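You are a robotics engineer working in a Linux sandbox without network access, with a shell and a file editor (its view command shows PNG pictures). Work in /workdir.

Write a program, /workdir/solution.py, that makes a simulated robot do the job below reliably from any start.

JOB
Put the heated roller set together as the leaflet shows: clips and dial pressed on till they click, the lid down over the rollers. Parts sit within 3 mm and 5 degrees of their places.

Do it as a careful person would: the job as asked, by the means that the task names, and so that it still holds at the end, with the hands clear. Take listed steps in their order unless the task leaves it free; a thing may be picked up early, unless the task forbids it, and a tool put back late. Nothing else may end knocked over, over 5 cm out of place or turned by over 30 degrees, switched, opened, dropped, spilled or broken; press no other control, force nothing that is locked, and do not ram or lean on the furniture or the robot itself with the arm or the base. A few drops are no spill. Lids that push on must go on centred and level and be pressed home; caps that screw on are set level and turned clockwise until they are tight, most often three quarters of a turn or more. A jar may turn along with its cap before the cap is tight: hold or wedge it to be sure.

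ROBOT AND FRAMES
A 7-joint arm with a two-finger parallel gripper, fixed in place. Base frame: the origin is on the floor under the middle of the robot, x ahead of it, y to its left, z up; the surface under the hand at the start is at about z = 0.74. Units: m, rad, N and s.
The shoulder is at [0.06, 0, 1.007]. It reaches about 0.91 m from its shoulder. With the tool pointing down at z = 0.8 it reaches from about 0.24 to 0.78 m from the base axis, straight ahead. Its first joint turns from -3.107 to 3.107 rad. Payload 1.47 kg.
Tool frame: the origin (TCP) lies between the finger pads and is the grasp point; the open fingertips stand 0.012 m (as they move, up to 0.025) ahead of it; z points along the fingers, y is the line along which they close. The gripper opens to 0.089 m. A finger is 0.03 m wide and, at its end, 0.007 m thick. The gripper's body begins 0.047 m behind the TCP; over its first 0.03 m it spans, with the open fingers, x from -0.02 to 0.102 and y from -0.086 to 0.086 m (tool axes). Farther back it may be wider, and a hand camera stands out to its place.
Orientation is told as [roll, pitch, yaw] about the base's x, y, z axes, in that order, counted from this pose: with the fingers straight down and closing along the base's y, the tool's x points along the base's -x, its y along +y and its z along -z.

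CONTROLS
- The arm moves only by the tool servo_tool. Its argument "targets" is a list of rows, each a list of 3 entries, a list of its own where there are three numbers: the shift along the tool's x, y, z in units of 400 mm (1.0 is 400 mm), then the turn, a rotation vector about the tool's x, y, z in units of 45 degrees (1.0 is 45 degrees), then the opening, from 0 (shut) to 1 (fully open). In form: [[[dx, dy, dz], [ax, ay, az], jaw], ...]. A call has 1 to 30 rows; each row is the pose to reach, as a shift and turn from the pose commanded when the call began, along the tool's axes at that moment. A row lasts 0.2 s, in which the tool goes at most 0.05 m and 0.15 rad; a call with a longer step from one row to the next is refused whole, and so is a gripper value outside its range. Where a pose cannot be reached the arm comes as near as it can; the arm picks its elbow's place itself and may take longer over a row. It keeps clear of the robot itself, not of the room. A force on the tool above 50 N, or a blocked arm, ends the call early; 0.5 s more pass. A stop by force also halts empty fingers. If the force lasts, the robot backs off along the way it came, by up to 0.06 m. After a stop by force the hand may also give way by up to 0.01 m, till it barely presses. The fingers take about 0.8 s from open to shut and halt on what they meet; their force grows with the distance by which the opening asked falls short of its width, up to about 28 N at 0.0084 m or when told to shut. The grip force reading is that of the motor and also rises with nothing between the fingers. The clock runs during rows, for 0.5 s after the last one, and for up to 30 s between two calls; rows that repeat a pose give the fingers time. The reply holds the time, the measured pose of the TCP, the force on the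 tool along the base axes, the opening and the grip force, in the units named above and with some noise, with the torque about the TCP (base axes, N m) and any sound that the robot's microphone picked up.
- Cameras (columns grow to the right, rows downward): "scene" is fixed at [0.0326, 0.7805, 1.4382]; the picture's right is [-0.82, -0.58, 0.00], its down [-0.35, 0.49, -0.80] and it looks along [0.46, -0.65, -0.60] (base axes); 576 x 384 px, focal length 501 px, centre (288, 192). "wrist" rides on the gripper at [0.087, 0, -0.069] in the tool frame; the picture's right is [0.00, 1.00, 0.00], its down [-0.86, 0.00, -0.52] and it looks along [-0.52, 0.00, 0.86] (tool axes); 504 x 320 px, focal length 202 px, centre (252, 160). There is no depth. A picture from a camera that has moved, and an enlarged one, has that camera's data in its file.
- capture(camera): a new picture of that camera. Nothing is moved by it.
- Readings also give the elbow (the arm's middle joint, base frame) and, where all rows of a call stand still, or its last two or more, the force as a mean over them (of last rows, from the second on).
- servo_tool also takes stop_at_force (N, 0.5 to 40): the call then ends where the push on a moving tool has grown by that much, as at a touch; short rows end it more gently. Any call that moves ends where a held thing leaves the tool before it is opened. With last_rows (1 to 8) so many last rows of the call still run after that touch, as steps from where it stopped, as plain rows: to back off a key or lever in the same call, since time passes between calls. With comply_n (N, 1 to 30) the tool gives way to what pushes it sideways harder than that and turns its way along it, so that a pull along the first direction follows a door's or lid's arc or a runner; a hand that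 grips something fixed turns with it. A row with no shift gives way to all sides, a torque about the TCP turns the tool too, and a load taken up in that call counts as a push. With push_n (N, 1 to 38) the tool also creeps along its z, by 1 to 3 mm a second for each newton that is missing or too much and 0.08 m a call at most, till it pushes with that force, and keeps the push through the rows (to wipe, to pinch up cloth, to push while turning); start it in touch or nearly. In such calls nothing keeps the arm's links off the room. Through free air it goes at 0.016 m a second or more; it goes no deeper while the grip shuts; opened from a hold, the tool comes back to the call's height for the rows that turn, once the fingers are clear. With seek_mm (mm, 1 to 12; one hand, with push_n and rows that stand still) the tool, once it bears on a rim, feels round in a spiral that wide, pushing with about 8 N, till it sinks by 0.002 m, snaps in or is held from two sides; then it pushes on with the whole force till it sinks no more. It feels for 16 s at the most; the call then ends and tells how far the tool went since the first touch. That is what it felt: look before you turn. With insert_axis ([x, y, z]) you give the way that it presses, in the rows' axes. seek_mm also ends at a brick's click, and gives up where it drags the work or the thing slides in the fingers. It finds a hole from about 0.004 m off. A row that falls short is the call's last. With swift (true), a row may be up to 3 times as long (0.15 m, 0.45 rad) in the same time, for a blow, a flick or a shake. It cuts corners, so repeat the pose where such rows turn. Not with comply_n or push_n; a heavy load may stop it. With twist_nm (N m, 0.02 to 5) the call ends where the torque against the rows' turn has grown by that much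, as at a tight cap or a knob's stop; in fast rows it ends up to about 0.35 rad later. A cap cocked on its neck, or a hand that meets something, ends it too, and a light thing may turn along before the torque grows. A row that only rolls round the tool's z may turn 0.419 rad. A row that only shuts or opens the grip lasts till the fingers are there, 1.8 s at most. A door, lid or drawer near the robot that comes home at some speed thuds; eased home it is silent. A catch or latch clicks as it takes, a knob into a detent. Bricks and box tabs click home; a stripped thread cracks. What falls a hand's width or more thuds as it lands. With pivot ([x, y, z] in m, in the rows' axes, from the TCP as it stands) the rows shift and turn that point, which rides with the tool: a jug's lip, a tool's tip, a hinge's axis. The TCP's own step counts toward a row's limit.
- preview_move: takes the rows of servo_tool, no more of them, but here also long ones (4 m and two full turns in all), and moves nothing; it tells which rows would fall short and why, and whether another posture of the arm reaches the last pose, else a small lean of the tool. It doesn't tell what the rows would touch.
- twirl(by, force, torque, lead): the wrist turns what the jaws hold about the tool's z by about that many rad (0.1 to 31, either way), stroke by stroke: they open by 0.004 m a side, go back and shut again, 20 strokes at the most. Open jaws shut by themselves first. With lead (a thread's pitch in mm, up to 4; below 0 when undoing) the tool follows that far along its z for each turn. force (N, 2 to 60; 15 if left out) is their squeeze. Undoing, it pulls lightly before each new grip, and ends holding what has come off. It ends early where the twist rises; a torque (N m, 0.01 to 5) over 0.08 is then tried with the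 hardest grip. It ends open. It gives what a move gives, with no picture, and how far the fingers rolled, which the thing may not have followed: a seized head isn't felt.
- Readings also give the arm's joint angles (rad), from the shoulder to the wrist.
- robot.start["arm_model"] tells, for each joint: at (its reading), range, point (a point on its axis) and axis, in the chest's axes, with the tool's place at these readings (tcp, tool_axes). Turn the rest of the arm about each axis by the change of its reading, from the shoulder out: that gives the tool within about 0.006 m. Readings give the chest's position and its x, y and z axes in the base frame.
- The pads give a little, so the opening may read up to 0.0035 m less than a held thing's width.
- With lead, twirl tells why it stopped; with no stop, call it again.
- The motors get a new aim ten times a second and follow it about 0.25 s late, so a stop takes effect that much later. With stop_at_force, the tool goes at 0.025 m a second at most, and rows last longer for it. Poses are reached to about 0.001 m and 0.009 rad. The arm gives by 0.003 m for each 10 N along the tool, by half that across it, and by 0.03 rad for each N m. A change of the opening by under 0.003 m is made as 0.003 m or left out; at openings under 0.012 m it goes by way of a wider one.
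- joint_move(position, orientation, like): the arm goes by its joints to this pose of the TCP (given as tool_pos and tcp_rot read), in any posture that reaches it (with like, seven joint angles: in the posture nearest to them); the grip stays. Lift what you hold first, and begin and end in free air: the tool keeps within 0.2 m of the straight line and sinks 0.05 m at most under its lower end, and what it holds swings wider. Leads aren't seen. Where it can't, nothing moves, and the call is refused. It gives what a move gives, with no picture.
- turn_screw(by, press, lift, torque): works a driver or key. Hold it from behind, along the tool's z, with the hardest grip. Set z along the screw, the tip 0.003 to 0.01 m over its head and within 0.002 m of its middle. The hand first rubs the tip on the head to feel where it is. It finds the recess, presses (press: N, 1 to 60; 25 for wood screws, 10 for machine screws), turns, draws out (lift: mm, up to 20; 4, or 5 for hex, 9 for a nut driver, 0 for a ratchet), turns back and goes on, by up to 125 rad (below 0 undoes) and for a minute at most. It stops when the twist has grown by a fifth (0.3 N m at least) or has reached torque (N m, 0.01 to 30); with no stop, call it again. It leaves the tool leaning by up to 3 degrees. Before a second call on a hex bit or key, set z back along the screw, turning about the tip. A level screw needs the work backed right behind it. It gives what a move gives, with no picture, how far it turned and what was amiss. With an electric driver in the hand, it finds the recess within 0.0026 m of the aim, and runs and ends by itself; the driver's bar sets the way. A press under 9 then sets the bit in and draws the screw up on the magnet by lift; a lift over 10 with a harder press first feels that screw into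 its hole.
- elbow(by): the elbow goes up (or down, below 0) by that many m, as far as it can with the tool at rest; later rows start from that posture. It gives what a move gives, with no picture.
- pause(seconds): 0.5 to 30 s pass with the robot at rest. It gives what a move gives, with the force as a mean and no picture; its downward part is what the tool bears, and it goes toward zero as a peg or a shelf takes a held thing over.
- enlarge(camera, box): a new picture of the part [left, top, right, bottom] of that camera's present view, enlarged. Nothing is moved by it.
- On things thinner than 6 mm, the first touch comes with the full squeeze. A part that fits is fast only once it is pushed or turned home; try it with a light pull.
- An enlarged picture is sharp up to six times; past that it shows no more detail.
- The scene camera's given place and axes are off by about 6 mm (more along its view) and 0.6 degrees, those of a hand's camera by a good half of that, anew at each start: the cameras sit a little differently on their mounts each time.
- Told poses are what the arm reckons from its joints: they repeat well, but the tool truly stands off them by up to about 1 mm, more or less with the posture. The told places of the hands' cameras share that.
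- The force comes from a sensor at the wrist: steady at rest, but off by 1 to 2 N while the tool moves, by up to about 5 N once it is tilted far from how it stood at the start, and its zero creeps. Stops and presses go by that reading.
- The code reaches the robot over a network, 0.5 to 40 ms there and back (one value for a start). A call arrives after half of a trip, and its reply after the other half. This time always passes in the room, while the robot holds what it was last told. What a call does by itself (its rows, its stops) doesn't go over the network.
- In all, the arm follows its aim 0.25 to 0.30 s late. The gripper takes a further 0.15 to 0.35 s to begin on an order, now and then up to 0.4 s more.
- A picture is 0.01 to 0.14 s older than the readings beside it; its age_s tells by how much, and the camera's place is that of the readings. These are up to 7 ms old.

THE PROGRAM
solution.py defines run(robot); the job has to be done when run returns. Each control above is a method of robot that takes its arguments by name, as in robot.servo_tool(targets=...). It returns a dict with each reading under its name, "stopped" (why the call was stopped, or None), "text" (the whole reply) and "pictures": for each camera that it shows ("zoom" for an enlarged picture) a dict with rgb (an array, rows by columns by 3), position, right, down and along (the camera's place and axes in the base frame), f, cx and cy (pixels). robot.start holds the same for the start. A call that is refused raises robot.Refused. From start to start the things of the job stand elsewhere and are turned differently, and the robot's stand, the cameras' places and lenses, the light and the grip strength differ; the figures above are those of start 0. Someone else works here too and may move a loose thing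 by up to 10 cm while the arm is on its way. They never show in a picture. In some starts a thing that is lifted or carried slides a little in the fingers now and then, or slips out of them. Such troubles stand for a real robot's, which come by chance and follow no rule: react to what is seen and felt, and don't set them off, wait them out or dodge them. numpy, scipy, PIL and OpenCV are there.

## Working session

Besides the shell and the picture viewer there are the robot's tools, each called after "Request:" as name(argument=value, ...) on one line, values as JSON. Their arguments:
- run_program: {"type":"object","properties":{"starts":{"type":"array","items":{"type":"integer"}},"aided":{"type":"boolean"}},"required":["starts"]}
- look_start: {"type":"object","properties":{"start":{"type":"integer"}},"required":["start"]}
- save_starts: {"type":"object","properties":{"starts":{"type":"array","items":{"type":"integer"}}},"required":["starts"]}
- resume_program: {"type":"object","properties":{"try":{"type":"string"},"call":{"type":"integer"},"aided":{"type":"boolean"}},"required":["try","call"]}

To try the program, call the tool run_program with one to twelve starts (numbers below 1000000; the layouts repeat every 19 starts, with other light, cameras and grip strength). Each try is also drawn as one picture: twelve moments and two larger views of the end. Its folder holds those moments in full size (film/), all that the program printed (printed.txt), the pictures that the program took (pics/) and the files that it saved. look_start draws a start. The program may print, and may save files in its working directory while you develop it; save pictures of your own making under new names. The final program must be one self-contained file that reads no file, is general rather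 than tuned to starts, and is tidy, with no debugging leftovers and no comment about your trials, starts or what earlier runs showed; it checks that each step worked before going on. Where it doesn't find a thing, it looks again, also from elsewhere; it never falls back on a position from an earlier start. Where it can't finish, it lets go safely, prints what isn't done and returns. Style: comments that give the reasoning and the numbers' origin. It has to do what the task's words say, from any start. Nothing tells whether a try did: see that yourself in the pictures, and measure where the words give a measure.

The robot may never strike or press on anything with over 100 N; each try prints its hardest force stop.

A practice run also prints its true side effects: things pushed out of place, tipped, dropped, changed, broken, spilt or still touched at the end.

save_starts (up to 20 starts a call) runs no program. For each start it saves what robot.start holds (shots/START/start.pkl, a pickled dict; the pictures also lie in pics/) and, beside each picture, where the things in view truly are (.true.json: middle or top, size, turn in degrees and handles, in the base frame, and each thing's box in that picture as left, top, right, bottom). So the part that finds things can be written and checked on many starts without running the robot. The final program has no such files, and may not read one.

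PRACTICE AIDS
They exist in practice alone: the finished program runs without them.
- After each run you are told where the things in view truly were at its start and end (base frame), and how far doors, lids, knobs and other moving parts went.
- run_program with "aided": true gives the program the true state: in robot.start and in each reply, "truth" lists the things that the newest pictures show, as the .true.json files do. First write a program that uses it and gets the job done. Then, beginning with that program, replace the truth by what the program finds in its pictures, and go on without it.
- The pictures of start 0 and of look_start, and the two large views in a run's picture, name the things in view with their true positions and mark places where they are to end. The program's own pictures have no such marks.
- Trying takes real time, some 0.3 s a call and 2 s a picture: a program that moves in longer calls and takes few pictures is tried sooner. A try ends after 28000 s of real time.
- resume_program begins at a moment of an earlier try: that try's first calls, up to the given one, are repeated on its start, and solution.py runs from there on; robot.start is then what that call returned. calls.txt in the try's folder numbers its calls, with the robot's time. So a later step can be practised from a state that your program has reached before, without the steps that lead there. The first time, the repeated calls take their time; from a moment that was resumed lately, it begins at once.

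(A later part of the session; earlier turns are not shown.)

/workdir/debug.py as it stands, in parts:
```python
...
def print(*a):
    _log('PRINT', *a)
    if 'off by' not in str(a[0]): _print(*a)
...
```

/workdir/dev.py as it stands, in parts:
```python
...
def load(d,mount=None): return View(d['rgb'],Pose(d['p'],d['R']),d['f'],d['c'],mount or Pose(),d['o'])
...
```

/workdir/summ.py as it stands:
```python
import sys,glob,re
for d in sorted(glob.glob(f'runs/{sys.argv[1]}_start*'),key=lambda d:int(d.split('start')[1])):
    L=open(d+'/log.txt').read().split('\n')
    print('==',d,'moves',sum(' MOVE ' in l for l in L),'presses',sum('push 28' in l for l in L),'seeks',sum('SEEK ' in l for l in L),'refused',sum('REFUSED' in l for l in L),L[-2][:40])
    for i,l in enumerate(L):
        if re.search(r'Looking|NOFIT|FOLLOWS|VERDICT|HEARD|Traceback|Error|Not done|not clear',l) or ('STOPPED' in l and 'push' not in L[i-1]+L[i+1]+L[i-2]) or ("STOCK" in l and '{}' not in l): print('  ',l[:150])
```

Request:
run_program(starts=[79,80,81,82,83,84,85,86,87,88,89,93], aided=true)

```text
start 79: the program ran to its end; ended at 1682 s after 997 calls; force stops 0; side effects: none; picture: runs/030_start79/film.png
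truly, at the start (base frame, m): roller warmer middle [0.71, 0.041, 0.786], turned 83.0 degrees; large roller middle [0.565, 0.44, 0.778], turned -90.0 degrees; large roller middle [0.433, 0.182, 0.77], turned 72.0 degrees; large roller middle [0.635, 0.345, 0.778], turned -90.0 degrees; small roller middle [0.416, 0.356, 0.77], turned 39.0 degrees; small roller middle [0.548, 0.278, 0.778], turned -49.0 degrees; small roller middle [0.632, 0.42, 0.778], turned -90.0 degrees; small roller middle [0.633, 0.273, 0.778], turned -90.0 degrees; warmer lid middle [0.75, 0.345, 0.799], turned -90.0 degrees; large roller clip middle [0.515, -0.356, 0.757], turned -31.0 degrees; large roller clip middle [0.601, -0.266, 0.765], turned -139.0 degrees; large roller clip middle [0.729, -0.191, 0.765], turned 64.0 degrees; small roller clip middle [0.521, -0.266, 0.753], turned 2.0 degrees; small roller clip middle [0.662, -0.347, 0.761], turned 147.0 degrees; small roller clip middle [0.716, -0.362, 0.761], turned 40.0 degrees; small roller clip middle [0.672, -0.142, 0.761], turned 74.0 degrees
truly, at the end (base frame, m): roller warmer middle [0.71, 0.041, 0.786], turned 83.0 degrees; large roller middle [0.644, -0.029, 0.816], turned -133.0 degrees; large roller middle [0.654, 0.049, 0.816], turned 50.0 degrees; large roller middle [0.664, 0.126, 0.816], turned -106.0 degrees; small roller middle [0.732, 0.126, 0.816], turned 20.0 degrees; small roller middle [0.718, 0.011, 0.816], turned -75.0 degrees; small roller middle [0.725, 0.068, 0.816], turned -125.0 degrees; small roller middle [0.71, -0.047, 0.816], turned -112.0 degrees; warmer lid middle [0.687, 0.043, 0.829], turned -97.0 degrees; large roller clip middle [0.64, -0.029, 0.812], turned 82.0 degrees; large roller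 clip middle [0.651, 0.049, 0.812], turned 82.0 degrees; large roller clip middle [0.66, 0.126, 0.812], turned 83.0 degrees; small roller clip middle [0.722, 0.069, 0.812], turned 82.0 degrees; small roller clip middle [0.715, 0.011, 0.812], turned 82.0 degrees; small roller clip middle [0.708, -0.046, 0.812], turned 82.0 degrees; small roller clip middle [0.73, 0.126, 0.812], turned 82.0 degrees
Done.

start 80: the program ran to its end; ended at 1171 s after 806 calls; force stops 0; side effects: none; picture: runs/030_start80/film.png
truly, at the start (base frame, m): roller warmer middle [0.703, -0.018, 0.786], turned -89.0 degrees; large roller middle [0.615, 0.39, 0.778], turned -90.0 degrees; large roller middle [0.489, 0.229, 0.77], turned -12.0 degrees; large roller middle [0.685, 0.295, 0.778], turned -90.0 degrees; small roller middle [0.61, 0.325, 0.778], turned -90.0 degrees; small roller middle [0.657, 0.211, 0.778], turned 49.0 degrees; small roller middle [0.682, 0.37, 0.778], turned -90.0 degrees; small roller middle [0.855, 0.097, 0.77], turned -31.0 degrees; warmer lid middle [0.8, 0.295, 0.799], turned -90.0 degrees; large roller clip middle [0.451, -0.298, 0.757], turned 173.0 degrees; large roller clip middle [0.559, -0.338, 0.757], turned -132.0 degrees; large roller clip middle [0.713, -0.298, 0.77], turned -60.0 degrees; small roller clip middle [0.563, -0.253, 0.753], turned 151.0 degrees; small roller clip middle [0.645, -0.203, 0.77], turned -110.0 degrees; small roller clip middle [0.684, -0.39, 0.761], turned -167.0 degrees; small roller clip middle [0.727, -0.243, 0.761], turned 4.0 degrees
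truly, at the end (base frame, m): roller warmer middle [0.701, -0.018, 0.786], turned -90.0 degrees; large roller middle [0.757, -0.095, 0.816], turned -123.0 degrees; large roller middle [0.757, -0.017, 0.816], turned -26.0 degrees; large roller middle [0.756, 0.06, 0.816], turned -110.0 degrees; small roller middle [0.689, -0.047, 0.816], turned -120.0 degrees; small roller middle [0.688, 0.011, 0.816], turned 35.0 degrees; small roller middle [0.689, -0.105, 0.816], turned -125.0 degrees; small roller middle [0.688, 0.069, 0.816], turned -20.0 degrees; warmer lid middle [0.723, -0.018, 0.829], turned -89.0 degrees; large roller clip middle [0.76, -0.017, 0.812], turned -90.0 degrees; large roller clip middle [0.76, 0.06, 0.812], turned -89.0 degrees; large roller clip middle [0.761, -0.095, 0.812], turned -89.0 degrees; small roller clip middle [0.691, 0.069, 0.812], turned -90.0 degrees; small roller clip middle [0.691, 0.011, 0.812], turned -88.0 degrees; small roller clip middle [0.691, -0.047, 0.812], turned -88.0 degrees; small roller clip middle [0.692, -0.105, 0.812], turned -88.0 degrees
Looking again: the small clip slipped out of the fingers.
Looking again: the small clip slipped out of the fingers.
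Done.

start 81: the program ran to its end; ended at 1377 s after 907 calls; force stops 0; side effects: none; picture: runs/030_start81/film.png
truly, at the start (base frame, m): roller warmer middle [0.668, 0.094, 0.786], turned -4.0 degrees; large roller middle [0.565, 0.49, 0.778], turned -92.0 degrees; large roller middle [0.437, 0.323, 0.77], turned 7.0 degrees; large roller middle [0.632, 0.393, 0.778], turned -92.0 degrees; small roller middle [0.367, 0.437, 0.77], turned -165.0 degrees; small roller middle [0.43, 0.245, 0.77], turned 132.0 degrees; small roller middle [0.623, 0.504, 0.778], turned -120.0 degrees; small roller middle [0.574, 0.398, 0.778], turned 145.0 degrees; warmer lid middle [0.747, 0.389, 0.799], turned -92.0 degrees; large roller clip middle [0.454, -0.284, 0.757], turned 163.0 degrees; large roller clip middle [0.471, -0.149, 0.757], turned 3.0 degrees; large roller clip middle [0.729, -0.315, 0.766], turned -85.0 degrees; small roller clip middle [0.574, -0.264, 0.761], turned 75.0 degrees; small roller clip middle [0.672, -0.261, 0.761], turned -165.0 degrees; small roller clip middle [0.652, -0.11, 0.761], turned -26.0 degrees; small roller clip middle [0.727, -0.095, 0.761], turned 103.0 degrees
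truly, at the end (base frame, m): roller warmer middle [0.665, 0.092, 0.786], turned -4.0 degrees; large roller middle [0.747, 0.142, 0.816], turned -115.0 degrees; large roller middle [0.669, 0.148, 0.816], turned -28.0 degrees; large roller middle [0.591, 0.154, 0.816], turned -108.0 degrees; small roller middle [0.693, 0.079, 0.816], turned 136.0 degrees; small roller middle [0.577, 0.087, 0.816], turned 105.0 degrees; small roller middle [0.751, 0.074, 0.816], turned -152.0 degrees; small roller middle [0.635, 0.082, 0.816], turned 114.0 degrees; warmer lid middle [0.667, 0.115, 0.829], turned 176.0 degrees; large roller clip middle [0.591, 0.158, 0.812], turned -5.0 degrees; large roller clip middle [0.67, 0.152, 0.812], turned -4.0 degrees; large roller clip middle [0.747, 0.146, 0.812], turned -4.0 degrees; small roller clip middle [0.578, 0.09, 0.812], turned -3.0 degrees; small roller clip middle [0.635, 0.085, 0.812], turned -5.0 degrees; small roller clip middle [0.694, 0.081, 0.812], turned -4.0 degrees; small roller clip middle [0.751, 0.077, 0.812], turned -5.0 degrees
Looking again: the fingers did not close on the small clip alone.
Looking again: the large clip slipped out of the fingers.
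Done.

start 82: the program ran to its end; ended at 1596 s after 1055 calls; force stops 0; side effects: none; picture: runs/030_start82/film.png
truly, at the start (base frame, m): roller warmer middle [0.696, -0.009, 0.786], turned -90.0 degrees; large roller middle [0.545, 0.405, 0.778], turned 5.0 degrees; large roller middle [0.391, 0.14, 0.77], turned -52.0 degrees; large roller middle [0.635, 0.295, 0.778], turned -90.0 degrees; small roller middle [0.56, 0.325, 0.778], turned -90.0 degrees; small roller middle [0.546, 0.189, 0.778], turned 33.0 degrees; small roller middle [0.638, 0.356, 0.778], turned 70.0 degrees; small roller middle [0.633, 0.223, 0.778], turned -90.0 degrees; warmer lid middle [0.75, 0.295, 0.799], turned -90.0 degrees; large roller clip middle [0.604, -0.354, 0.765], turned 40.0 degrees; large roller clip middle [0.445, -0.37, 0.757], turned 79.0 degrees; large roller clip middle [0.696, -0.386, 0.765], turned 71.0 degrees; small roller clip middle [0.494, -0.283, 0.753], turned -7.0 degrees; small roller clip middle [0.595, -0.203, 0.77], turned -110.0 degrees; small roller clip middle [0.718, -0.239, 0.761], turned -131.0 degrees; small roller clip middle [0.659, -0.225, 0.77], turned -10.0 degrees
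truly, at the end (base frame, m): roller warmer middle [0.697, -0.009, 0.786], turned -90.0 degrees; large roller middle [0.753, 0.069, 0.816], turned -23.0 degrees; large roller middle [0.752, -0.087, 0.816], turned -133.0 degrees; large roller middle [0.753, -0.009, 0.816], turned -108.0 degrees; small roller middle [0.684, -0.038, 0.816], turned -125.0 degrees; small roller middle [0.684, -0.096, 0.816], turned 3.0 degrees; small roller middle [0.686, 0.078, 0.816], turned 80.0 degrees; small roller middle [0.685, 0.02, 0.816], turned -111.0 degrees; warmer lid middle [0.718, -0.01, 0.829], turned -90.0 degrees; large roller clip middle [0.756, -0.009, 0.812], turned -91.0 degrees; large roller clip middle [0.756, 0.069, 0.812], turned -91.0 degrees; large roller clip middle [0.756, -0.087, 0.812], turned -91.0 degrees; small roller clip middle [0.688, 0.077, 0.812], turned -91.0 degrees; small roller clip middle [0.687, 0.02, 0.812], turned -89.0 degrees; small roller clip middle [0.687, -0.038, 0.812], turned -90.0 degrees; small roller clip middle [0.687, -0.096, 0.812], turned -90.0 degrees
Looking again: the small clip slipped out of the fingers.
Looking again: the large clip does not sit in the fingers as it should.
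Looking again: the large clip slipped out of the fingers.
Done.

start 83: the program ran to its end; ended at 1083 s after 784 calls; force stops 0; side effects: none; picture: runs/030_start83/film.png
truly, at the start (base frame, m): roller warmer middle [0.691, -0.006, 0.786], turned -100.0 degrees; large roller middle [0.565, 0.39, 0.778], turned -90.0 degrees; large roller middle [0.551, 0.191, 0.778], turned -45.0 degrees; large roller middle [0.616, 0.308, 0.778], turned 24.0 degrees; small roller middle [0.503, 0.364, 0.77], turned -6.0 degrees; small roller middle [0.502, 0.289, 0.77], turned 15.0 degrees; small roller middle [0.632, 0.37, 0.778], turned -90.0 degrees; small roller middle [0.633, 0.223, 0.778], turned -90.0 degrees; warmer lid middle [0.75, 0.295, 0.799], turned -90.0 degrees; large roller clip middle [0.571, -0.27, 0.765], turned 175.0 degrees; large roller clip middle [0.412, -0.408, 0.757], turned -172.0 degrees; large roller clip middle [0.674, -0.188, 0.765], turned -95.0 degrees; small roller clip middle [0.586, -0.332, 0.77], turned -160.0 degrees; small roller clip middle [0.595, -0.203, 0.77], turned -110.0 degrees; small roller clip middle [0.669, -0.391, 0.761], turned 64.0 degrees; small roller clip middle [0.726, -0.32, 0.761], turned 125.0 degrees
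truly, at the end (base frame, m): roller warmer middle [0.691, -0.006, 0.786], turned -100.0 degrees; large roller middle [0.76, 0.061, 0.816], turned -103.0 degrees; large roller middle [0.746, -0.016, 0.816], turned -47.0 degrees; large roller middle [0.733, -0.092, 0.816], turned -2.0 degrees; small roller middle [0.684, 0.024, 0.816], turned -40.0 degrees; small roller middle [0.694, 0.081, 0.816], turned -6.0 degrees; small roller middle [0.674, -0.032, 0.816], turned -126.0 degrees; small roller middle [0.664, -0.09, 0.816], turned -114.0 degrees; warmer lid middle [0.713, -0.01, 0.829], turned -100.0 degrees; large roller clip middle [0.763, 0.06, 0.812], turned -100.0 degrees; large roller clip middle [0.749, -0.016, 0.812], turned -100.0 degrees; large roller clip middle [0.736, -0.093, 0.812], turned -99.0 degrees; small roller clip middle [0.677, -0.033, 0.812], turned -99.0 degrees; small roller clip middle [0.667, -0.09, 0.812], turned -99.0 degrees; small roller clip middle [0.687, 0.024, 0.812], turned -101.0 degrees; small roller clip middle [0.697, 0.081, 0.812], turned -99.0 degrees
Looking again: the large roller slipped out of the fingers.
Looking again: the lid slipped out of the fingers.
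Done.

start 84: the program ran to its end; ended at 1360 s after 824 calls; force stops 0; side effects: none; picture: runs/030_start84/film.png
truly, at the start (base frame, m): roller warmer middle [0.684, 0.06, 0.786], turned 161.0 degrees; large roller middle [0.565, 0.44, 0.778], turned -90.0 degrees; large roller middle [0.434, 0.192, 0.77], turned -89.0 degrees; large roller middle [0.635, 0.345, 0.778], turned -90.0 degrees; small roller middle [0.49, 0.39, 0.77], turned -63.0 degrees; small roller middle [0.58, 0.283, 0.778], turned -153.0 degrees; small roller middle [0.638, 0.43, 0.778], turned -60.0 degrees; small roller middle [0.644, 0.246, 0.778], turned 115.0 degrees; warmer lid middle [0.75, 0.345, 0.799], turned -90.0 degrees; large roller clip middle [0.514, -0.239, 0.757], turned -138.0 degrees; large roller clip middle [0.513, -0.362, 0.757], turned 168.0 degrees; large roller clip middle [0.671, -0.237, 0.765], turned 151.0 degrees; small roller clip middle [0.586, -0.282, 0.77], turned -160.0 degrees; small roller clip middle [0.595, -0.153, 0.77], turned -110.0 degrees; small roller clip middle [0.734, -0.291, 0.761], turned -21.0 degrees; small roller clip middle [0.659, -0.175, 0.77], turned -10.0 degrees
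truly, at the end (base frame, m): roller warmer middle [0.683, 0.06, 0.786], turned 161.0 degrees; large roller middle [0.592, 0.032, 0.816], turned -105.0 degrees; large roller middle [0.665, 0.007, 0.816], turned -124.0 degrees; large roller middle [0.738, -0.019, 0.816], turned -119.0 degrees; small roller middle [0.604, 0.099, 0.816], turned -82.0 degrees; small roller middle [0.715, 0.062, 0.816], turned -169.0 degrees; small roller middle [0.769, 0.043, 0.816], turned -95.0 degrees; small roller middle [0.66, 0.081, 0.816], turned 94.0 degrees; warmer lid middle [0.675, 0.04, 0.829], turned 161.0 degrees; large roller clip middle [0.59, 0.029, 0.812], turned 161.0 degrees; large roller clip middle [0.737, -0.022, 0.812], turned 161.0 degrees; large roller clip middle [0.664, 0.004, 0.812], turned 162.0 degrees; small roller clip middle [0.659, 0.078, 0.812], turned 160.0 degrees; small roller clip middle [0.714, 0.059, 0.812], turned 162.0 degrees; small roller clip middle [0.768, 0.04, 0.812], turned 161.0 degrees; small roller clip middle [0.603, 0.097, 0.812], turned 160.0 degrees
Looking again: the fingers did not close on the small roller alone.
Done.

start 85: the program ran to its end; ended at 1211 s after 824 calls; force stops 0; side effects: none; picture: runs/030_start85/film.png
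truly, at the start (base frame, m): roller warmer middle [0.624, -0.08, 0.786], turned -10.0 degrees; large roller middle [0.512, 0.354, 0.778], turned -77.0 degrees; large roller middle [0.343, 0.184, 0.77], turned -132.0 degrees; large roller middle [0.585, 0.245, 0.778], turned -90.0 degrees; small roller middle [0.379, 0.294, 0.77], turned 23.0 degrees; small roller middle [0.517, 0.147, 0.778], turned -90.0 degrees; small roller middle [0.582, 0.32, 0.778], turned -90.0 degrees; small roller middle [0.723, 0.083, 0.77], turned 128.0 degrees; warmer lid middle [0.7, 0.245, 0.799], turned -90.0 degrees; large roller clip middle [0.556, -0.456, 0.765], turned 136.0 degrees; large roller clip middle [0.516, -0.356, 0.765], turned 95.0 degrees; large roller clip middle [0.671, -0.456, 0.765], turned 177.0 degrees; small roller clip middle [0.333, -0.3, 0.753], turned 73.0 degrees; small roller clip middle [0.662, -0.255, 0.761], turned 90.0 degrees; small roller clip middle [0.668, -0.332, 0.761], turned -101.0 degrees; small roller clip middle [0.621, -0.25, 0.761], turned 8.0 degrees
truly, at the end (base frame, m): roller warmer middle [0.62, -0.081, 0.786], turned -10.0 degrees; large roller middle [0.63, -0.025, 0.816], turned -87.0 degrees; large roller middle [0.706, -0.039, 0.816], turned -174.0 degrees; large roller middle [0.552, -0.013, 0.816], turned -112.0 degrees; small roller middle [0.533, -0.078, 0.816], turned -37.0 degrees; small roller middle [0.647, -0.097, 0.816], turned -115.0 degrees; small roller middle [0.59, -0.087, 0.816], turned -113.0 degrees; small roller middle [0.704, -0.107, 0.816], turned 66.0 degrees; warmer lid middle [0.624, -0.059, 0.829], turned 170.0 degrees; large roller clip middle [0.63, -0.022, 0.812], turned -9.0 degrees;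 large roller clip middle [0.707, -0.035, 0.812], turned -9.0 degrees; large roller clip middle [0.553, -0.01, 0.812], turned -10.0 degrees; small roller clip middle [0.704, -0.104, 0.812], turned -9.0 degrees; small roller clip middle [0.647, -0.095, 0.812], turned -10.0 degrees; small roller clip middle [0.533, -0.076, 0.812], turned -10.0 degrees; small roller clip middle [0.59, -0.085, 0.812], turned -11.0 degrees
Looking again: the warmer is not where it was.
Done.

start 86: the program ran to its end; ended at 1230 s after 907 calls; force stops 0; side effects: none; picture: runs/030_start86/film.png
truly, at the start (base frame, m): roller warmer middle [0.659, -0.007, 0.786], turned -86.0 degrees; large roller middle [0.565, 0.39, 0.778], turned -90.0 degrees; large roller middle [0.419, 0.176, 0.77], turned 164.0 degrees; large roller middle [0.635, 0.295, 0.778], turned -90.0 degrees; small roller middle [0.467, 0.315, 0.77], turned 121.0 degrees; small roller middle [0.585, 0.236, 0.778], turned -99.0 degrees; small roller middle [0.622, 0.372, 0.778], turned -159.0 degrees; small roller middle [0.636, 0.193, 0.778], turned -20.0 degrees; warmer lid middle [0.75, 0.295, 0.799], turned -90.0 degrees; large roller clip middle [0.587, -0.379, 0.765], turned -53.0 degrees; large roller clip middle [0.593, -0.266, 0.77], turned -110.0 degrees; large roller clip middle [0.655, -0.408, 0.765], turned -77.0 degrees; small roller clip middle [0.516, -0.283, 0.753], turned -42.0 degrees; small roller clip middle [0.595, -0.203, 0.77], turned -110.0 degrees; small roller clip middle [0.74, -0.396, 0.761], turned 174.0 degrees; small roller clip middle [0.685, -0.194, 0.761], turned 50.0 degrees
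truly, at the end (base frame, m): roller warmer middle [0.659, -0.007, 0.786], turned -86.0 degrees; large roller middle [0.721, -0.081, 0.816], turned -130.0 degrees; large roller middle [0.715, -0.003, 0.816], turned 149.0 degrees; large roller middle [0.709, 0.075, 0.816], turned -115.0 degrees; small roller middle [0.641, 0.078, 0.816], turned 93.0 degrees; small roller middle [0.645, 0.021, 0.816], turned -117.0 degrees; small roller middle [0.649, -0.037, 0.816], turned 177.0 degrees; small roller middle [0.654, -0.095, 0.816], turned -50.0 degrees; warmer lid middle [0.682, -0.005, 0.829], turned -85.0 degrees; large roller clip middle [0.718, -0.003, 0.812], turned -85.0 degrees; large roller clip middle [0.712, 0.075, 0.812], turned -85.0 degrees; large roller clip middle [0.725, -0.081, 0.812], turned -86.0 degrees; small roller clip middle [0.648, 0.021, 0.812], turned -85.0 degrees; small roller clip middle [0.644, 0.078, 0.812], turned -85.0 degrees; small roller clip middle [0.657, -0.095, 0.812], turned -86.0 degrees; small roller clip middle [0.652, -0.037, 0.812], turned -85.0 degrees
Looking again: the fingers met something on the way to the small clip.
Looking again: the lid slipped out of the fingers.
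Looking again: the lid slipped out of the fingers.
Done.

start 87: the program ran to its end; ended at 1650 s after 1085 calls; force stops 0; side effects: none; picture: runs/030_start87/film.png
truly, at the start (base frame, m): roller warmer middle [0.624, 0.096, 0.786], turned -96.0 degrees; large roller middle [0.515, 0.49, 0.778], turned -90.0 degrees; large roller middle [0.497, 0.325, 0.778], turned 47.0 degrees; large roller middle [0.585, 0.395, 0.778], turned -90.0 degrees; small roller middle [0.49, 0.411, 0.778], turned -113.0 degrees; small roller middle [0.363, 0.3, 0.77], turned 24.0 degrees; small roller middle [0.582, 0.47, 0.778], turned -90.0 degrees; small roller middle [0.6, 0.297, 0.778], turned 96.0 degrees; warmer lid middle [0.7, 0.395, 0.799], turned -90.0 degrees; large roller clip middle [0.547, -0.25, 0.765], turned 48.0 degrees; large roller clip middle [0.458, -0.231, 0.757], turned -103.0 degrees; large roller clip middle [0.599, -0.091, 0.765], turned -79.0 degrees; small roller clip middle [0.381, -0.189, 0.753], turned -164.0 degrees; small roller clip middle [0.544, -0.103, 0.77], turned -110.0 degrees; small roller clip middle [0.673, -0.089, 0.761], turned -93.0 degrees; small roller clip middle [0.627, -0.141, 0.761], turned 77.0 degrees
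truly, at the end (base frame, m): roller warmer middle [0.623, 0.096, 0.786], turned -96.0 degrees; large roller middle [0.687, 0.167, 0.816], turned -83.0 degrees; large roller middle [0.679, 0.09, 0.816], turned 26.0 degrees; large roller middle [0.671, 0.013, 0.816], turned -132.0 degrees; small roller middle [0.608, 0.068, 0.816], turned -155.0 degrees; small roller middle [0.614, 0.126, 0.816], turned -8.0 degrees; small roller middle [0.603, 0.011, 0.816], turned -145.0 degrees; small roller middle [0.621, 0.184, 0.816], turned 113.0 degrees; warmer lid middle [0.645, 0.095, 0.829], turned -96.0 degrees; large roller clip middle [0.675, 0.012, 0.812], turned -96.0 degrees; large roller clip middle [0.691, 0.167, 0.812], turned -95.0 degrees; large roller clip middle [0.682, 0.09, 0.812], turned -95.0 degrees; small roller clip middle [0.617, 0.126, 0.812], turned -95.0 degrees; small roller clip middle [0.605, 0.01, 0.812], turned -96.0 degrees; small roller clip middle [0.611, 0.068, 0.812], turned -95.0 degrees; small roller clip middle [0.624, 0.183, 0.812], turned -96.0 degrees
Looking again: the large roller slipped out of the fingers.
Looking again: the small clip slipped out of the fingers.
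Looking again: the large clip slipped out of the fingers.
Looking again: the large clip slipped out of the fingers.
Looking again: the large clip slipped out of the fingers.
Done.

start 88: the program ran to its end; ended at 1467 s after 897 calls; force stops 0; side effects: none; picture: runs/030_start88/film.png
truly, at the start (base frame, m): roller warmer middle [0.701, 0.058, 0.786], turned 95.0 degrees; large roller middle [0.565, 0.44, 0.778], turned -90.0 degrees; large roller middle [0.415, 0.169, 0.77], turned 73.0 degrees; large roller middle [0.635, 0.345, 0.778], turned -90.0 degrees; small roller middle [0.476, 0.399, 0.77], turned 128.0 degrees; small roller middle [0.437, 0.238, 0.77], turned -124.0 degrees; small roller middle [0.632, 0.42, 0.778], turned -90.0 degrees; small roller middle [0.633, 0.273, 0.778], turned -90.0 degrees; warmer lid middle [0.75, 0.345, 0.799], turned -90.0 degrees; large roller clip middle [0.388, -0.219, 0.757], turned -144.0 degrees; large roller clip middle [0.62, -0.252, 0.765], turned -7.0 degrees; large roller clip middle [0.736, -0.229, 0.765], turned -96.0 degrees; small roller clip middle [0.471, -0.264, 0.753], turned 101.0 degrees; small roller clip middle [0.72, -0.301, 0.761], turned 26.0 degrees; small roller clip middle [0.734, -0.355, 0.761], turned -31.0 degrees; small roller clip middle [0.669, -0.176, 0.77], turned -15.0 degrees
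truly, at the end (base frame, m): roller warmer middle [0.701, 0.058, 0.786], turned 95.0 degrees; large roller middle [0.65, -0.024, 0.816], turned -127.0 degrees; large roller middle [0.645, 0.054, 0.816], turned 47.0 degrees; large roller middle [0.638, 0.132, 0.816], turned -93.0 degrees; small roller middle [0.719, -0.027, 0.816], turned 85.0 degrees; small roller middle [0.71, 0.088, 0.816], turned -137.0 degrees; small roller middle [0.705, 0.146, 0.816], turned -101.0 degrees; small roller middle [0.714, 0.03, 0.816], turned -120.0 degrees; warmer lid middle [0.678, 0.057, 0.829], turned -85.0 degrees; large roller clip middle [0.634, 0.131, 0.812], turned 94.0 degrees; large roller clip middle [0.642, 0.054, 0.812], turned 95.0 degrees; large roller clip middle [0.647, -0.024, 0.812], turned 95.0 degrees; small roller clip middle [0.716, -0.028, 0.812], turned 95.0 degrees; small roller clip middle [0.707, 0.088, 0.812], turned 96.0 degrees; small roller clip middle [0.702, 0.146, 0.812], turned 95.0 degrees; small roller clip middle [0.711, 0.03, 0.812], turned 94.0 degrees
Done.

start 89: the program ran to its end; ended at 1374 s after 889 calls; force stops 0; side effects: none; picture: runs/030_start89/film.png
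truly, at the start (base frame, m): roller warmer middle [0.658, 0.058, 0.786], turned -94.0 degrees; large roller middle [0.565, 0.44, 0.778], turned -90.0 degrees; large roller middle [0.412, 0.283, 0.77], turned 128.0 degrees; large roller middle [0.635, 0.345, 0.778], turned -90.0 degrees; small roller middle [0.568, 0.351, 0.778], turned 131.0 degrees; small roller middle [0.469, 0.179, 0.77], turned 92.0 degrees; small roller middle [0.618, 0.404, 0.778], turned -1.0 degrees; small roller middle [0.633, 0.273, 0.778], turned -90.0 degrees; warmer lid middle [0.75, 0.345, 0.799], turned -90.0 degrees; large roller clip middle [0.514, -0.314, 0.757], turned 30.0 degrees; large roller clip middle [0.476, -0.238, 0.757], turned 57.0 degrees; large roller clip middle [0.666, -0.214, 0.765], turned -115.0 degrees; small roller clip middle [0.606, -0.219, 0.761], turned -128.0 degrees; small roller clip middle [0.595, -0.153, 0.77], turned -110.0 degrees; small roller clip middle [0.713, -0.349, 0.761], turned 90.0 degrees; small roller clip middle [0.77, -0.272, 0.756], turned 170.0 degrees
truly, at the end (base frame, m): roller warmer middle [0.658, 0.058, 0.786], turned -94.0 degrees; large roller middle [0.714, 0.054, 0.816], turned -106.0 degrees; large roller middle [0.709, -0.024, 0.816], turned 84.0 degrees; large roller middle [0.72, 0.132, 0.816], turned -96.0 degrees; small roller middle [0.649, 0.088, 0.816], turned 107.0 degrees; small roller middle [0.653, 0.145, 0.816], turned 96.0 degrees; small roller middle [0.644, 0.03, 0.816], turned -35.0 degrees; small roller middle [0.64, -0.028, 0.816], turned -123.0 degrees; warmer lid middle [0.68, 0.056, 0.829], turned -94.0 degrees; large roller clip middle [0.718, 0.053, 0.812], turned -94.0 degrees; large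 roller clip middle [0.723, 0.132, 0.812], turned -94.0 degrees; large roller clip middle [0.712, -0.024, 0.812], turned -95.0 degrees; small roller clip middle [0.647, 0.029, 0.812], turned -94.0 degrees; small roller clip middle [0.643, -0.028, 0.812], turned -94.0 degrees; small roller clip middle [0.651, 0.088, 0.812], turned -93.0 degrees; small roller clip middle [0.656, 0.145, 0.812], turned -94.0 degrees
Done.

start 93: the program ran to its end; ended at 983 s after 639 calls; force stops 0; side effects: none; picture: runs/030_start93/film.png
truly, at the start (base frame, m): roller warmer middle [0.657, -0.151, 0.786], turned 74.0 degrees; large roller middle [0.515, 0.24, 0.778], turned -90.0 degrees; large roller middle [0.496, 0.063, 0.778], turned 173.0 degrees; large roller middle [0.585, 0.145, 0.778], turned -90.0 degrees; small roller middle [0.51, 0.175, 0.778], turned -90.0 degrees; small roller middle [0.405, 0.045, 0.77], turned 76.0 degrees; small roller middle [0.582, 0.22, 0.778], turned -90.0 degrees; small roller middle [0.583, 0.073, 0.778], turned -90.0 degrees; warmer lid middle [0.7, 0.145, 0.799], turned -90.0 degrees; large roller clip middle [0.523, -0.496, 0.765], turned 179.0 degrees; large roller clip middle [0.543, -0.416, 0.77], turned -110.0 degrees; large roller clip middle [0.672, -0.429, 0.765], turned -106.0 degrees; small roller clip middle [0.451, -0.455, 0.753], turned 58.0 degrees; small roller clip middle [0.678, -0.342, 0.761], turned -122.0 degrees; small roller clip middle [0.635, -0.558, 0.761], turned -107.0 degrees; small roller clip middle [0.609, -0.375, 0.77], turned -10.0 degrees
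truly, at the end (base frame, m): roller warmer middle [0.656, -0.151, 0.786], turned 75.0 degrees; large roller middle [0.622, -0.061, 0.816], turned -121.0 degrees; large roller middle [0.58, -0.211, 0.816], turned 142.0 degrees; large roller middle [0.601, -0.135, 0.816], turned -121.0 degrees; small roller middle [0.659, -0.182, 0.816], turned -123.0 degrees; small roller middle [0.643, -0.238, 0.816], turned 61.0 degrees; small roller middle [0.69, -0.07, 0.816], turned -117.0 degrees; small roller middle [0.674, -0.126, 0.816], turned -118.0 degrees; warmer lid middle [0.634, -0.145, 0.829], turned -106.0 degrees; large roller clip middle [0.598, -0.135, 0.812], turned 75.0 degrees; large roller clip middle [0.618, -0.06, 0.812], turned 76.0 degrees; large roller clip middle [0.577, -0.21, 0.812], turned 75.0 degrees; small roller clip middle [0.687, -0.069, 0.812], turned 75.0 degrees; small roller clip middle [0.641, -0.237, 0.812], turned 75.0 degrees; small roller clip middle [0.672, -0.125, 0.812], turned 75.0 degrees; small roller clip middle [0.656, -0.181, 0.812], turned 76.0 degrees
Done.
```

```bash
cd /workdir; grep -h "VERDICT" runs/030_*/log.txt | cut -c1-150; for s in 83 86; do echo == $s; grep -n "lid" runs/030_start$s/log.txt | cut -c1-170 | tail -22; done; echo == 85; grep -B8 -A4 "warmer is not where" runs/030_start85/log.txt | cut -c1-190
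```

```text
[997] VERDICT ['heat dial?']
[806] VERDICT ['heat dial?']
[907] VERDICT ['heat dial?']
[1055] VERDICT ['heat dial?']
[784] VERDICT ['heat dial?']
[824] VERDICT ['heat dial?']
[824] VERDICT ['heat dial?']
[907] VERDICT ['heat dial?']
[1085] VERDICT ['heat dial?']
[897] VERDICT ['heat dial?']
[889] VERDICT ['heat dial?']
[639] VERDICT ['heat dial?']
== 83
173:[677] MOVE lid [0.749  0.2946 0.8005] st1 cost 0.2 m0.004 L20 tw7 w0.024 -> seat [ 0.7122 -0.0106  0.7775] up1 L20 tw21 0s
174:[681]   look lid q0.87 [ 0.5 -0.4 -1.7]mm [ 0.1  0.1 -0.1]deg [0.7494 0.2943 0.7987]
177:[686] PRINT Looking again: the lid slipped out of the fingers.
188:[758] MOVE lid [0.7471 0.2923 0.8005] st1 cost 0.3 m0.004 L20 tw-23 w0.024 -> seat [ 0.7123 -0.0102  0.7774] up1 L20 tw-9 0s
189:[762]   look lid q0.79 [ 0.8  0.2 -1.6]mm [ 0.1  0.7 -0. ]deg [0.7479 0.2925 0.7989]
191:[770]   hand lid q0.90 [ 0.1  0.1 -0.6]mm [-0.4 -0.1  0. ]deg [ 0.712  -0.0099  0.9161]
194:[779]   look lid q0.82 [ 0.6  0.  -0.1]mm [ 0.1  0.1 -0.4]deg [ 0.7131 -0.0102  0.8285]
== 86
186:[722] MOVE lid [0.7487 0.2944 0.7997] st1 cost 0.2 m0.004 L20 tw7 w0.024 -> seat [ 0.6804 -0.0061  0.7779] up1 L20 tw35 0s
187:[726]   look lid q0.83 [ 1.3 -0.1  0.3]mm [0.  0.7 0.1]deg [0.75   0.2942 0.7999]
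190:[731] PRINT Looking again: the lid slipped out of the fingers.
201:[800] MOVE lid [0.7532 0.2965 0.8017] st1 cost 0.3 m0.004 L21 tw-24 w0.024 -> seat [ 0.6804 -0.0063  0.778 ] up1 L20 tw5 0s
202:[803]   look lid q0.81 [ 1.5  0.8 -0.5]mm [-0.   0.7  0.1]deg [0.7547 0.2973 0.8012]
206:[808] PRINT Looking again: the lid slipped out of the fingers.
217:[880] MOVE lid [0.7538 0.2998 0.7993] st1 cost 0.5 m0.004 L30 tw37 w0.024 -> seat [ 0.6804 -0.0061  0.7782] up1 L30 tw66 0s
218:[884]   look lid q0.94 [1.1 0.1 0. ]mm [-0.3  0.4  0. ]deg [0.7549 0.2999 0.7993]
220:[892]   hand lid q0.83 [-0.1 -0.5  0.2]mm [-0.  -0.4 -0.1]deg [ 0.6807 -0.007   0.9195]
223:[902]   look lid q0.79 [0.5 0.5 0.4]mm [-0.1  0.6  0.1]deg [ 0.6815 -0.0065  0.8293]
== 85
[304]   feel 8 free=False off [-0.2 -0.7 56.7] F [-0.3 -0.3 -0.1] o0.0416 click=False
[305]   SEEK [ -3.9   0.1 -51.8] F[ 0. -1.  8.] TEXT  [-3.8 -0. ]
[307]   push 22 -0.3/22 -0.1/9 g27.6 click=True
[309] MOVE small clip [ 0.6671 -0.334   0.7583] st0 cost 1.4 m0.004 L60 tw18 w0.032 -> seat [ 0.5361 -0.0783  0.8331] up-1 L30 tw87 3s
[317]   look small clip q0.79 [-0.3  0.7 -1. ]mm [-0.  -0.1 -0.4]deg [ 0.6668 -0.3333  0.7573]
[320]   feel 6 free=True off [-0.1 -0.2  0.2] F [-0.2 -0.5  0. ] o0.0460 click=True
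[326]   hand small clip q0.86 [-0.4 -0.3 -0.4]mm [ 0.1  0.9 -0.2]deg [ 0.5355 -0.0782  0.886 ]
[328]   warmer q0.25 [-1.7 -0.8  0.6]mm [ 0.   0.  -1.2]deg [ 0.6261 -0.061   0.7397] -11.4
[328] PRINT Looking again: the warmer is not where it was.
[332]   feel 3 free=False off [-0.3 -0.6  7.8] F [ 0.  -0.4  1.1] o0.0316 click=False
[373] STOCK missing {} loose 7 table 0.7397 mount [-0.0001 -0.0007  0.0055] minq 0.73
[373] MOVE small clip [ 0.4203 -0.2983  0.7603] st1 cost 0.2 m0.004 L1 tw9 w0.032 -> seat [ 0.5334 -0.0791  0.7889] up1 L0 tw90 3s
[377]   look small clip q0.85 [0.9 0.4 2.8]mm [ 0.5  0.1 -0.9]deg [ 0.4212 -0.2978  0.7631]
```

```bash
cd /workdir; sed -n '174,178p' runs/030_start83/log.txt | cut -c1-170; sed -n '187,191p;202,207p' runs/030_start86/log.txt | cut -c1-170; sed -n '684,687p' runs/030_start83/calls.txt | cut -c1-330; echo; sed -n '729,732p;806,809p' runs/030_start86/calls.txt | cut -c1-330; python3 summ.py 030 | cut -c1-200 | head -50
```

```text
[681]   look lid q0.87 [ 0.5 -0.4 -1.7]mm [ 0.1  0.1 -0.1]deg [0.7494 0.2943 0.7987]
[684]   feel 6 free=True off [ 0.1 -0.4  0.3] F [-0.2 -1.  -0.4] o0.0376 click=True
[686]   STOPPED stopped in row 4: the held thing left the tool; the commanded pose is now the measured one [-0.4, -1.0, -1.1]
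[686] PRINT Looking again: the lid slipped out of the fingers.
[725] STOCK missing {} loose 1 table 0.7406 mount [ 0.0004 -0.0026 -0.0027] minq 0.79
[726]   look lid q0.83 [ 1.3 -0.1  0.3]mm [0.  0.7 0.1]deg [0.75   0.2942 0.7999]
[729]   feel 6 free=True off [0.1 0.2 0.5] F [0.1 0.7 0.1] o0.0381 click=True
[731]   STOPPED stopped in row 5: the held thing left the tool; the commanded pose is now the measured one [-0.4, 0.5, 0.0]
[731] PRINT Looking again: the lid slipped out of the fingers.
[768] STOCK missing {} loose 1 table 0.7411 mount [-0.0004  0.0003 -0.0002] minq 0.72
[803]   look lid q0.81 [ 1.5  0.8 -0.5]mm [-0.   0.7  0.1]deg [0.7547 0.2973 0.8012]
[806]   feel 6 free=True off [-0.4 -0.4  0.2] F [-0.4  0.8  0.4] o0.0385 click=True
[808]   HEARD thud
[808]   STOPPED stopped in row 5: the held thing left the tool; the commanded pose is now the measured one [-0.3, 0.9, 0.1]
[808] PRINT Looking again: the lid slipped out of the fingers.
[846] STOCK missing {} loose 1 table 0.7411 mount [-0.0004  0.0003 -0.0002] minq 0.74
684 980.7 s servo_tool
685 981.9 s servo_tool
686 983.1 s servo_tool
687 984.3 s servo_tool

729 1058.7 s servo_tool
730 1060.3 s servo_tool
731 1061.7 s servo_tool
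732 1064.3 s joint_move
806 1130.5 s servo_tool
807 1132.3 s servo_tool
808 1133.4 s servo_tool
809 1136.2 s joint_move
== runs/030_start79 moves 43 presses 0 seeks 0 refused 0 [997] real 2534 cpu 258
   [997] VERDICT ['heat dial?']
== runs/030_start80 moves 30 presses 0 seeks 1 refused 0 [806] real 1787 cpu 125
   [574]   FOLLOWS [np.float64(0.22), np.float64(0.95)] [np.float64(0.7863), np.float64(0.8202)]
   [608]   STOPPED stopped in row 17: the held thing left the tool; the commanded pose is now the measured one [1.1, -0.1, -0.8]
   [608] PRINT Looking again: the small clip slipped out of the fingers.
   [680]   HEARD thud
   [680]   STOPPED stopped in row 6: the held thing left the tool; the commanded pose is now the measured one [0.3, 0.3, -0.8]
   [680] PRINT Looking again: the small clip slipped out of the fingers.
   [806] VERDICT ['heat dial?']
== runs/030_start81 moves 33 presses 0 seeks 5 refused 0 [907] real 2110 cpu 154
   [402] PRINT Looking again: the fingers did not close on the small clip alone.
   [699]   STOPPED stopped in row 4: the held thing left the tool; the commanded pose is now the measured one [0.0, 0.6, -0.5]
   [699] PRINT Looking again: the large clip slipped out of the fingers.
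   [907] VERDICT ['heat dial?']
== runs/030_start82 moves 40 presses 0 seeks 0 refused 0 [1055] real 2448 cpu 233
   [579]   STOPPED stopped in row 16: the held thing left the tool; the commanded pose is now the measured one [0.1, 0.6, 0.2]
   [579] PRINT Looking again: the small clip slipped out of the fingers.
   [802] PRINT Looking again: the large clip does not sit in the fingers as it should.
   [857]   STOPPED stopped in row 5: the held thing left the tool; the commanded pose is now the measured one [0.1, 0.1, 0.1]
   [857] PRINT Looking again: the large clip slipped out of the fingers.
   [1055] VERDICT ['heat dial?']
== runs/030_start83 moves 27 presses 0 seeks 0 refused 0 [784] real 1651 cpu 104
   [179]   STOPPED stopped in row 2: the held thing left the tool; the commanded pose is now the measured one [-0.1, -0.6, 0.3]
   [179] PRINT Looking again: the large roller slipped out of the fingers.
   [686]   STOPPED stopped in row 4: the held thing left the tool; the commanded pose is now the measured one [-0.4, -1.0, -1.1]
   [686] PRINT Looking again: the lid slipped out of the fingers.
   [784] VERDICT ['heat dial?']
== runs/030_start84 moves 33 presses 0 seeks 3 refused 0 [824] real 2050 cpu 209
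   [92] PRINT Looking again: the fingers did not close on the small roller alone.
   [609]   NOFIT [-0.0003  0.01  ] True
   [824] VERDICT ['heat dial?']
== runs/030_start85 moves 27 presses 0 seeks 5 refused 0 [824] real 1868 cpu 128
   [81]   HEARD pop
   [328] PRINT Looking again: the warmer is not where it was.
   [824] VERDICT ['heat dial?']
== runs/030_start86 moves 29 presses 0 seeks 0 refused 1 [907] real 1822 cpu 136
   [248] PRINT Looking again: the fingers met something on the way to the small clip.
   [731]   STOPPED stopped in row 5: the held thing left the tool; the commanded pose is now the measured one [-0.4, 0.5, 0.0]
   [731] PRINT Looking again: the lid slipped out of the fingers.
   [808]   HEARD thud
   [808]   STOPPED stopped in row 5: the held thing left the tool; the commanded pose is now the measured one [-0.3, 0.9, 0.1]
   [808] PRINT Looking again: the lid slipped out of the fingers.
   [907] VERDICT ['heat dial?']
== runs/030_start87 moves 39 presses 0 seeks 2 refused 0 [1085] real 2551 cpu 299
   [208]   STOPPED stopped in row 2: the held thing left the tool; the commanded pose is now the measured one [0.0, -0.5, 0.1]
   [208] PRINT Looking again: the large roller slipped out of the fingers.
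   [575]   STOPPED stopped in row 4: the held thing left the tool; the commanded pose is now the measured one [0.1, -0.3, 0.0]
   [575] PRINT Looking again: the small clip slipped out of the fingers.
   [650]   STOPPED stopped in row 4: the held thing left the tool; the commanded pose is now the measured one [0.2, -0.5, 0.0]
```

```bash
cd /workdir; for r in runs/030_* runs/026_*; do echo -n "${r#runs/} g=$(grep -o ' g[0-9.]* click' $r/log.txt | tr -d ' gclik' | sort -n | tail -1) slips=$(grep -c 'slipped' $r/log.txt) "; grep "MOVE lid" $r/log.txt | head -1 | grep -o "L[0-9]* tw[-0-9]* w"; done; grep -B6 -A5 "HEARD pop" runs/030_start85/log.txt | cut -c1-170; sed -n '795,803p' runs/030_start82/log.txt; grep -B5 "does not sit" runs/030_start82/log.txt | cut -c1-170
```

```text
030_start79 g=28.5 slips=0 L30 tw-12 w
030_start80 g=28.1 slips=2 L30 tw-7 w
030_start81 g=28.3 slips=1 L30 tw14 w
030_start82 g=26.2 slips=2 L20 tw7 w
030_start83 g=26.6 slips=2 L20 tw7 w
030_start84 g=28.4 slips=0 L30 tw19 w
030_start85 g=28.4 slips=0 L10 tw9 w
030_start86 g=28.1 slips=2 L20 tw7 w
030_start87 g=28.2 slips=5 L20 tw-2 w
030_start88 g=28.3 slips=0 L30 tw19 w
030_start89 g=28.4 slips=0 L30 tw3 w
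030_start93 g=28.3 slips=0 L0 tw2 w
026_start67 g=24.3 slips=2 L20 tw7 w
026_start68 g=23.3 slips=1 026_start69 g=27.3 slips=0 L30 tw3 w
026_start70 g=28.1 slips=1 L30 tw19 w
026_start71 g=28.3 slips=0 L20 tw10 w
026_start72 g=28.2 slips=3 L20 tw3 w
026_start73 g=23.3 slips=1 L20 tw8 w
026_start74 g=26.4 slips=0 026_start75 g=23.4 slips=0 L30 tw-12 w
026_start76 g=26.0 slips=3 L20 tw-2 w
026_start77 g=28.3 slips=0 L10 tw-6 w
026_start78 g=27.3 slips=0 L20 tw-13 w
[64]   look dial q0.92 [ 0.1  0.6 -1. ]mm [-0.1 -0.1  1.2]deg [ 0.6153 -0.3286  0.7557]
[67]   feel 6 free=True off [ 0.4  0.3 -0.7] F [ 0.2 -0.3  0. ] o0.0396 click=False
[72]   hand dial q0.97 [0.1 1.  2.5]mm [ 0.2  0.2 -1. ]deg [ 0.6953 -0.166   0.8757]
[74]   warmer q1.00 [ 0.3  0.7 -1.3]mm [ 0. -0.  0.]deg [ 0.6278 -0.0587  0.7384] -10.3
[77]   feel 8 free=False off [ 0.1  0.4 11.3] F [-0.6 -0.1  0.1] o0.0256 click=False
[78]   SEEK [-0.7 -0.2 -6.3] F[-0. -0.  1.] TEXT it sank and bears again, or is held from two sides;  [-0.7 -0.2]
[81]   HEARD pop
[81]   push 22 0.8/13 0.6/17 -0.1/1 g27.7 click=True
[83] MOVE large roller [0.5853 0.244  0.7769] st1 cost 0.0 m0.004 L0 tw2 w0.036 -> seat [ 0.5572 -0.0113  0.7844] up1 L0 tw6 0s
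[88]   look large roller q0.86 [-1.  -0.2 -0.9]mm [-0.3  0.   0.2]deg [0.5842 0.2437 0.776 ]
[91]   feel 6 free=True off [ 0.5 -0.4  0.2] F [-0.1 -0.3 -0.3] o0.0500 click=True
[96]   hand large roller q1.00 [ 0.1 -0.5  1. ]mm [0.1 0.  0.1]deg [ 0.5578 -0.0117  0.8971]
[785]   feel 3 free=False off [ 0.8 -0.5  9.4] F [0.4 0.4 0.2] o0.0416 click=True
[787] MOVE large clip! [0.428  0.256  0.7625] st1 cost 0.1 m0.004 L10 tw55 w0.042 -> seat [0.7529 0.0691 0.7897] up1 L10 tw-6 0s
[794]   look large clip q0.85 [-0.2  1.1  0.9]mm [-0.2 -0.  -0.4]deg [0.4278 0.2571 0.7634]
[797]   feel 6 free=True off [0.  0.2 0.1] F [ 0.  -0.1  0.2] o0.0557 click=True
[802]   hand large clip q0.32 [ 0.4 -0.3  0.5]mm [-0.   0.  -3.1]deg [0.7533 0.0682 0.8889]
[802] PRINT Looking again: the large clip does not sit in the fingers as it should.
```

```bash
cd /workdir; grep -n "HEARD" runs/*/log.txt | grep -v "thud" | cut -c1-120 | head -30; cat > t_d.py <<'E'
import glob,pickle,sys
for r in sorted(glob.glob('runs/030_*')):
    out=[]
    for f in sorted(glob.glob(r+'/r*.pkl')):
        d=pickle.load(open(f,'rb'))
        t=[t for t in d['truth'] if 'dial' in t['name']]
        if d['kind']=='dial' and t and int(f[-8:-4])>100: out.append((f[-8:-4],t[0]['centre'][2],t[0]['yaw'],t[0]['tilt'],t[0].get('foot_top_z')))
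    W=[t for t in d['truth'] if t['name']=='roller warmer']
    print(r[-7:],out[-1:],W and W[0]['yaw'])
E
python3 t_d.py
```

```text
runs/030_start85/log.txt:9:[81]   HEARD pop
start79 [] 83.0
start80 [] -90.0
start81 [] -4.0
start82 [] -90.0
start83 [] -100.0
start84 [] 161.0
start85 [] -10.0
start86 [] -86.0
start87 [] -96.0
start88 [] 95.0
start89 [] -94.0
start93 [] 75.0
```

```bash
cd /workdir; cat > t_d.py <<'E'
import glob,pickle,sys
for r in ('runs/030_start85','runs/030_start84'):
    out=[]
    for f in sorted(glob.glob(r+'/[rsg]0*.pkl'),key=lambda f:f[-8:]):
        d=pickle.load(open(f,'rb'))
        t=[t for t in d['truth'] if 'dial' in t['name']]
        if t: out.append((f[-9:-4],t[0]['centre'],t[0]['yaw'],t[0]['tilt']))
    print(r[-7:],out)
d=pickle.load(open(sorted(glob.glob('runs/030_start85/r0*.pkl'))[-1],'rb')); print([t for t in d['truth'] if t['name']=='roller warmer'])
E
python3 t_d.py; for r in runs/030_*; do echo "$(grep -m1 'push 22' $r/log.txt | cut -c1-70) | $(grep 'look dial' $r/log.txt | tail -1 | cut -c1-100)"; done; sed -n '76,83p' runs/030_start85/calls.txt
```

```text
start85 []
start84 []
[{'name': 'roller warmer', 'centre': [0.62, -0.081, 0.786], 'size': [0.254, 0.195, 0.092], 'yaw': -10.0, 'tilt': 0, 'foot_top_z': [0.74, 0.832]}]
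[80]   push 22 0.9/10 0.8/14 -0.2/17 -0.2/0 g28.0 click=True | [949]   look dial q1.00 [ 0.8 -0.2  0.1]mm [-0.1 -0.1 -0. ]deg [0.7916 0.1159 0.7889]
[81]   push 22 -0.6/15 -2.0/19 -2.0/3 g27.8 click=True | [753]   look dial q0.98 [0.5 0.  1.1]mm [-0.1  0.2  0.9]deg [ 0.6291 -0.1024  0.7884]
[85]   push 22 -1.5/11 -2.3/15 -2.3/1 g27.5 click=True | [857]   look dial q1.00 [-0.1  0.2 -0.4]mm [ 0.   0.  -0.1]deg [0.7438 0.0149 0.7876]
[81]   push 22 0.9/14 -0.3/17 -0.3/0 g26.0 click=True | [1003]   look dial q0.94 [ 0.4 -0.3  0.4]mm [-0.1  0.1  0.7]deg [ 0.6236 -0.0936  0.7879]
[83]   push 22 0.4/15 -0.3/17 -2.1/17 -4.1/18 -3.9/3 g26.6 click=False | [735]   look dial q1.00 [-0.1 -0.2 -0.1]mm [ 0.   0.2 -0.5]deg [ 0.6049 -0.0778  0.7873]
[81]   push 22 0.6/14 -0.4/18 -0.4/1 g28.0 click=True | [772]   look dial q1.00 [-0.5 -0.5  0.3]mm [ 0.1  0.1 -0.3]deg [0.6262 0.1552 0.7874]
[81]   push 22 0.8/13 0.6/17 -0.1/1 g27.7 click=True | [775]   look dial q1.00 [ 0.2 -0.   0. ]mm [-0.   0.1  0.9]deg [ 0.6918 -0.1671  0.7863]
[79]   push 22 -0.1/16 -1.3/18 -1.3/1 g28.1 click=True | [858]   look dial q1.00 [0.4 0.2 0.5]mm [0.  0.3 0.3]deg [ 0.5937 -0.098   0.7887]
[82]   push 22 -1.1/16 -1.0/0 g27.8 click=True | [1037]   look dial q1.00 [ 0.5 -0.2  0.4]mm [-0.   0.2 -0.6]deg [0.5439 0.0181 0.7879]
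[84]   push 22 -1.1/11 -1.2/15 -2.3/17 -2.3/0 g27.9 click=True | [847]   look dial q1.00 [ 0.4  0.3 -0.5]mm [-0.1 -0.  -0.3]deg [0.7649 0.1475 0.7865]
[81]   push 22 0.7/16 -1.3/16 -3.4/14 -3.5/1 g27.5 click=True | [841]   look dial q1.00 [ 0.4  0.2 -0.2]mm [0.  0.1 1.2]deg [ 0.5808 -0.0214  0.7876]
[104]   push 22 0.7/8 0.5/15 -0.7/18 -0.7/0 g28.1 click=True | [590]   look dial q1.00 [0.4 0.2 0.3]mm [ 0.  -0.1  0.5]deg [ 0.7479 -0.0887  0.7887]
76 102.4 s pause
77 103.9 s servo_tool
78 106.8 s servo_tool
79 107.9 s servo_tool
80 108.8 s servo_tool
81 109.5 s servo_tool
82 110.7 s servo_tool
83 112.0 s servo_tool
```

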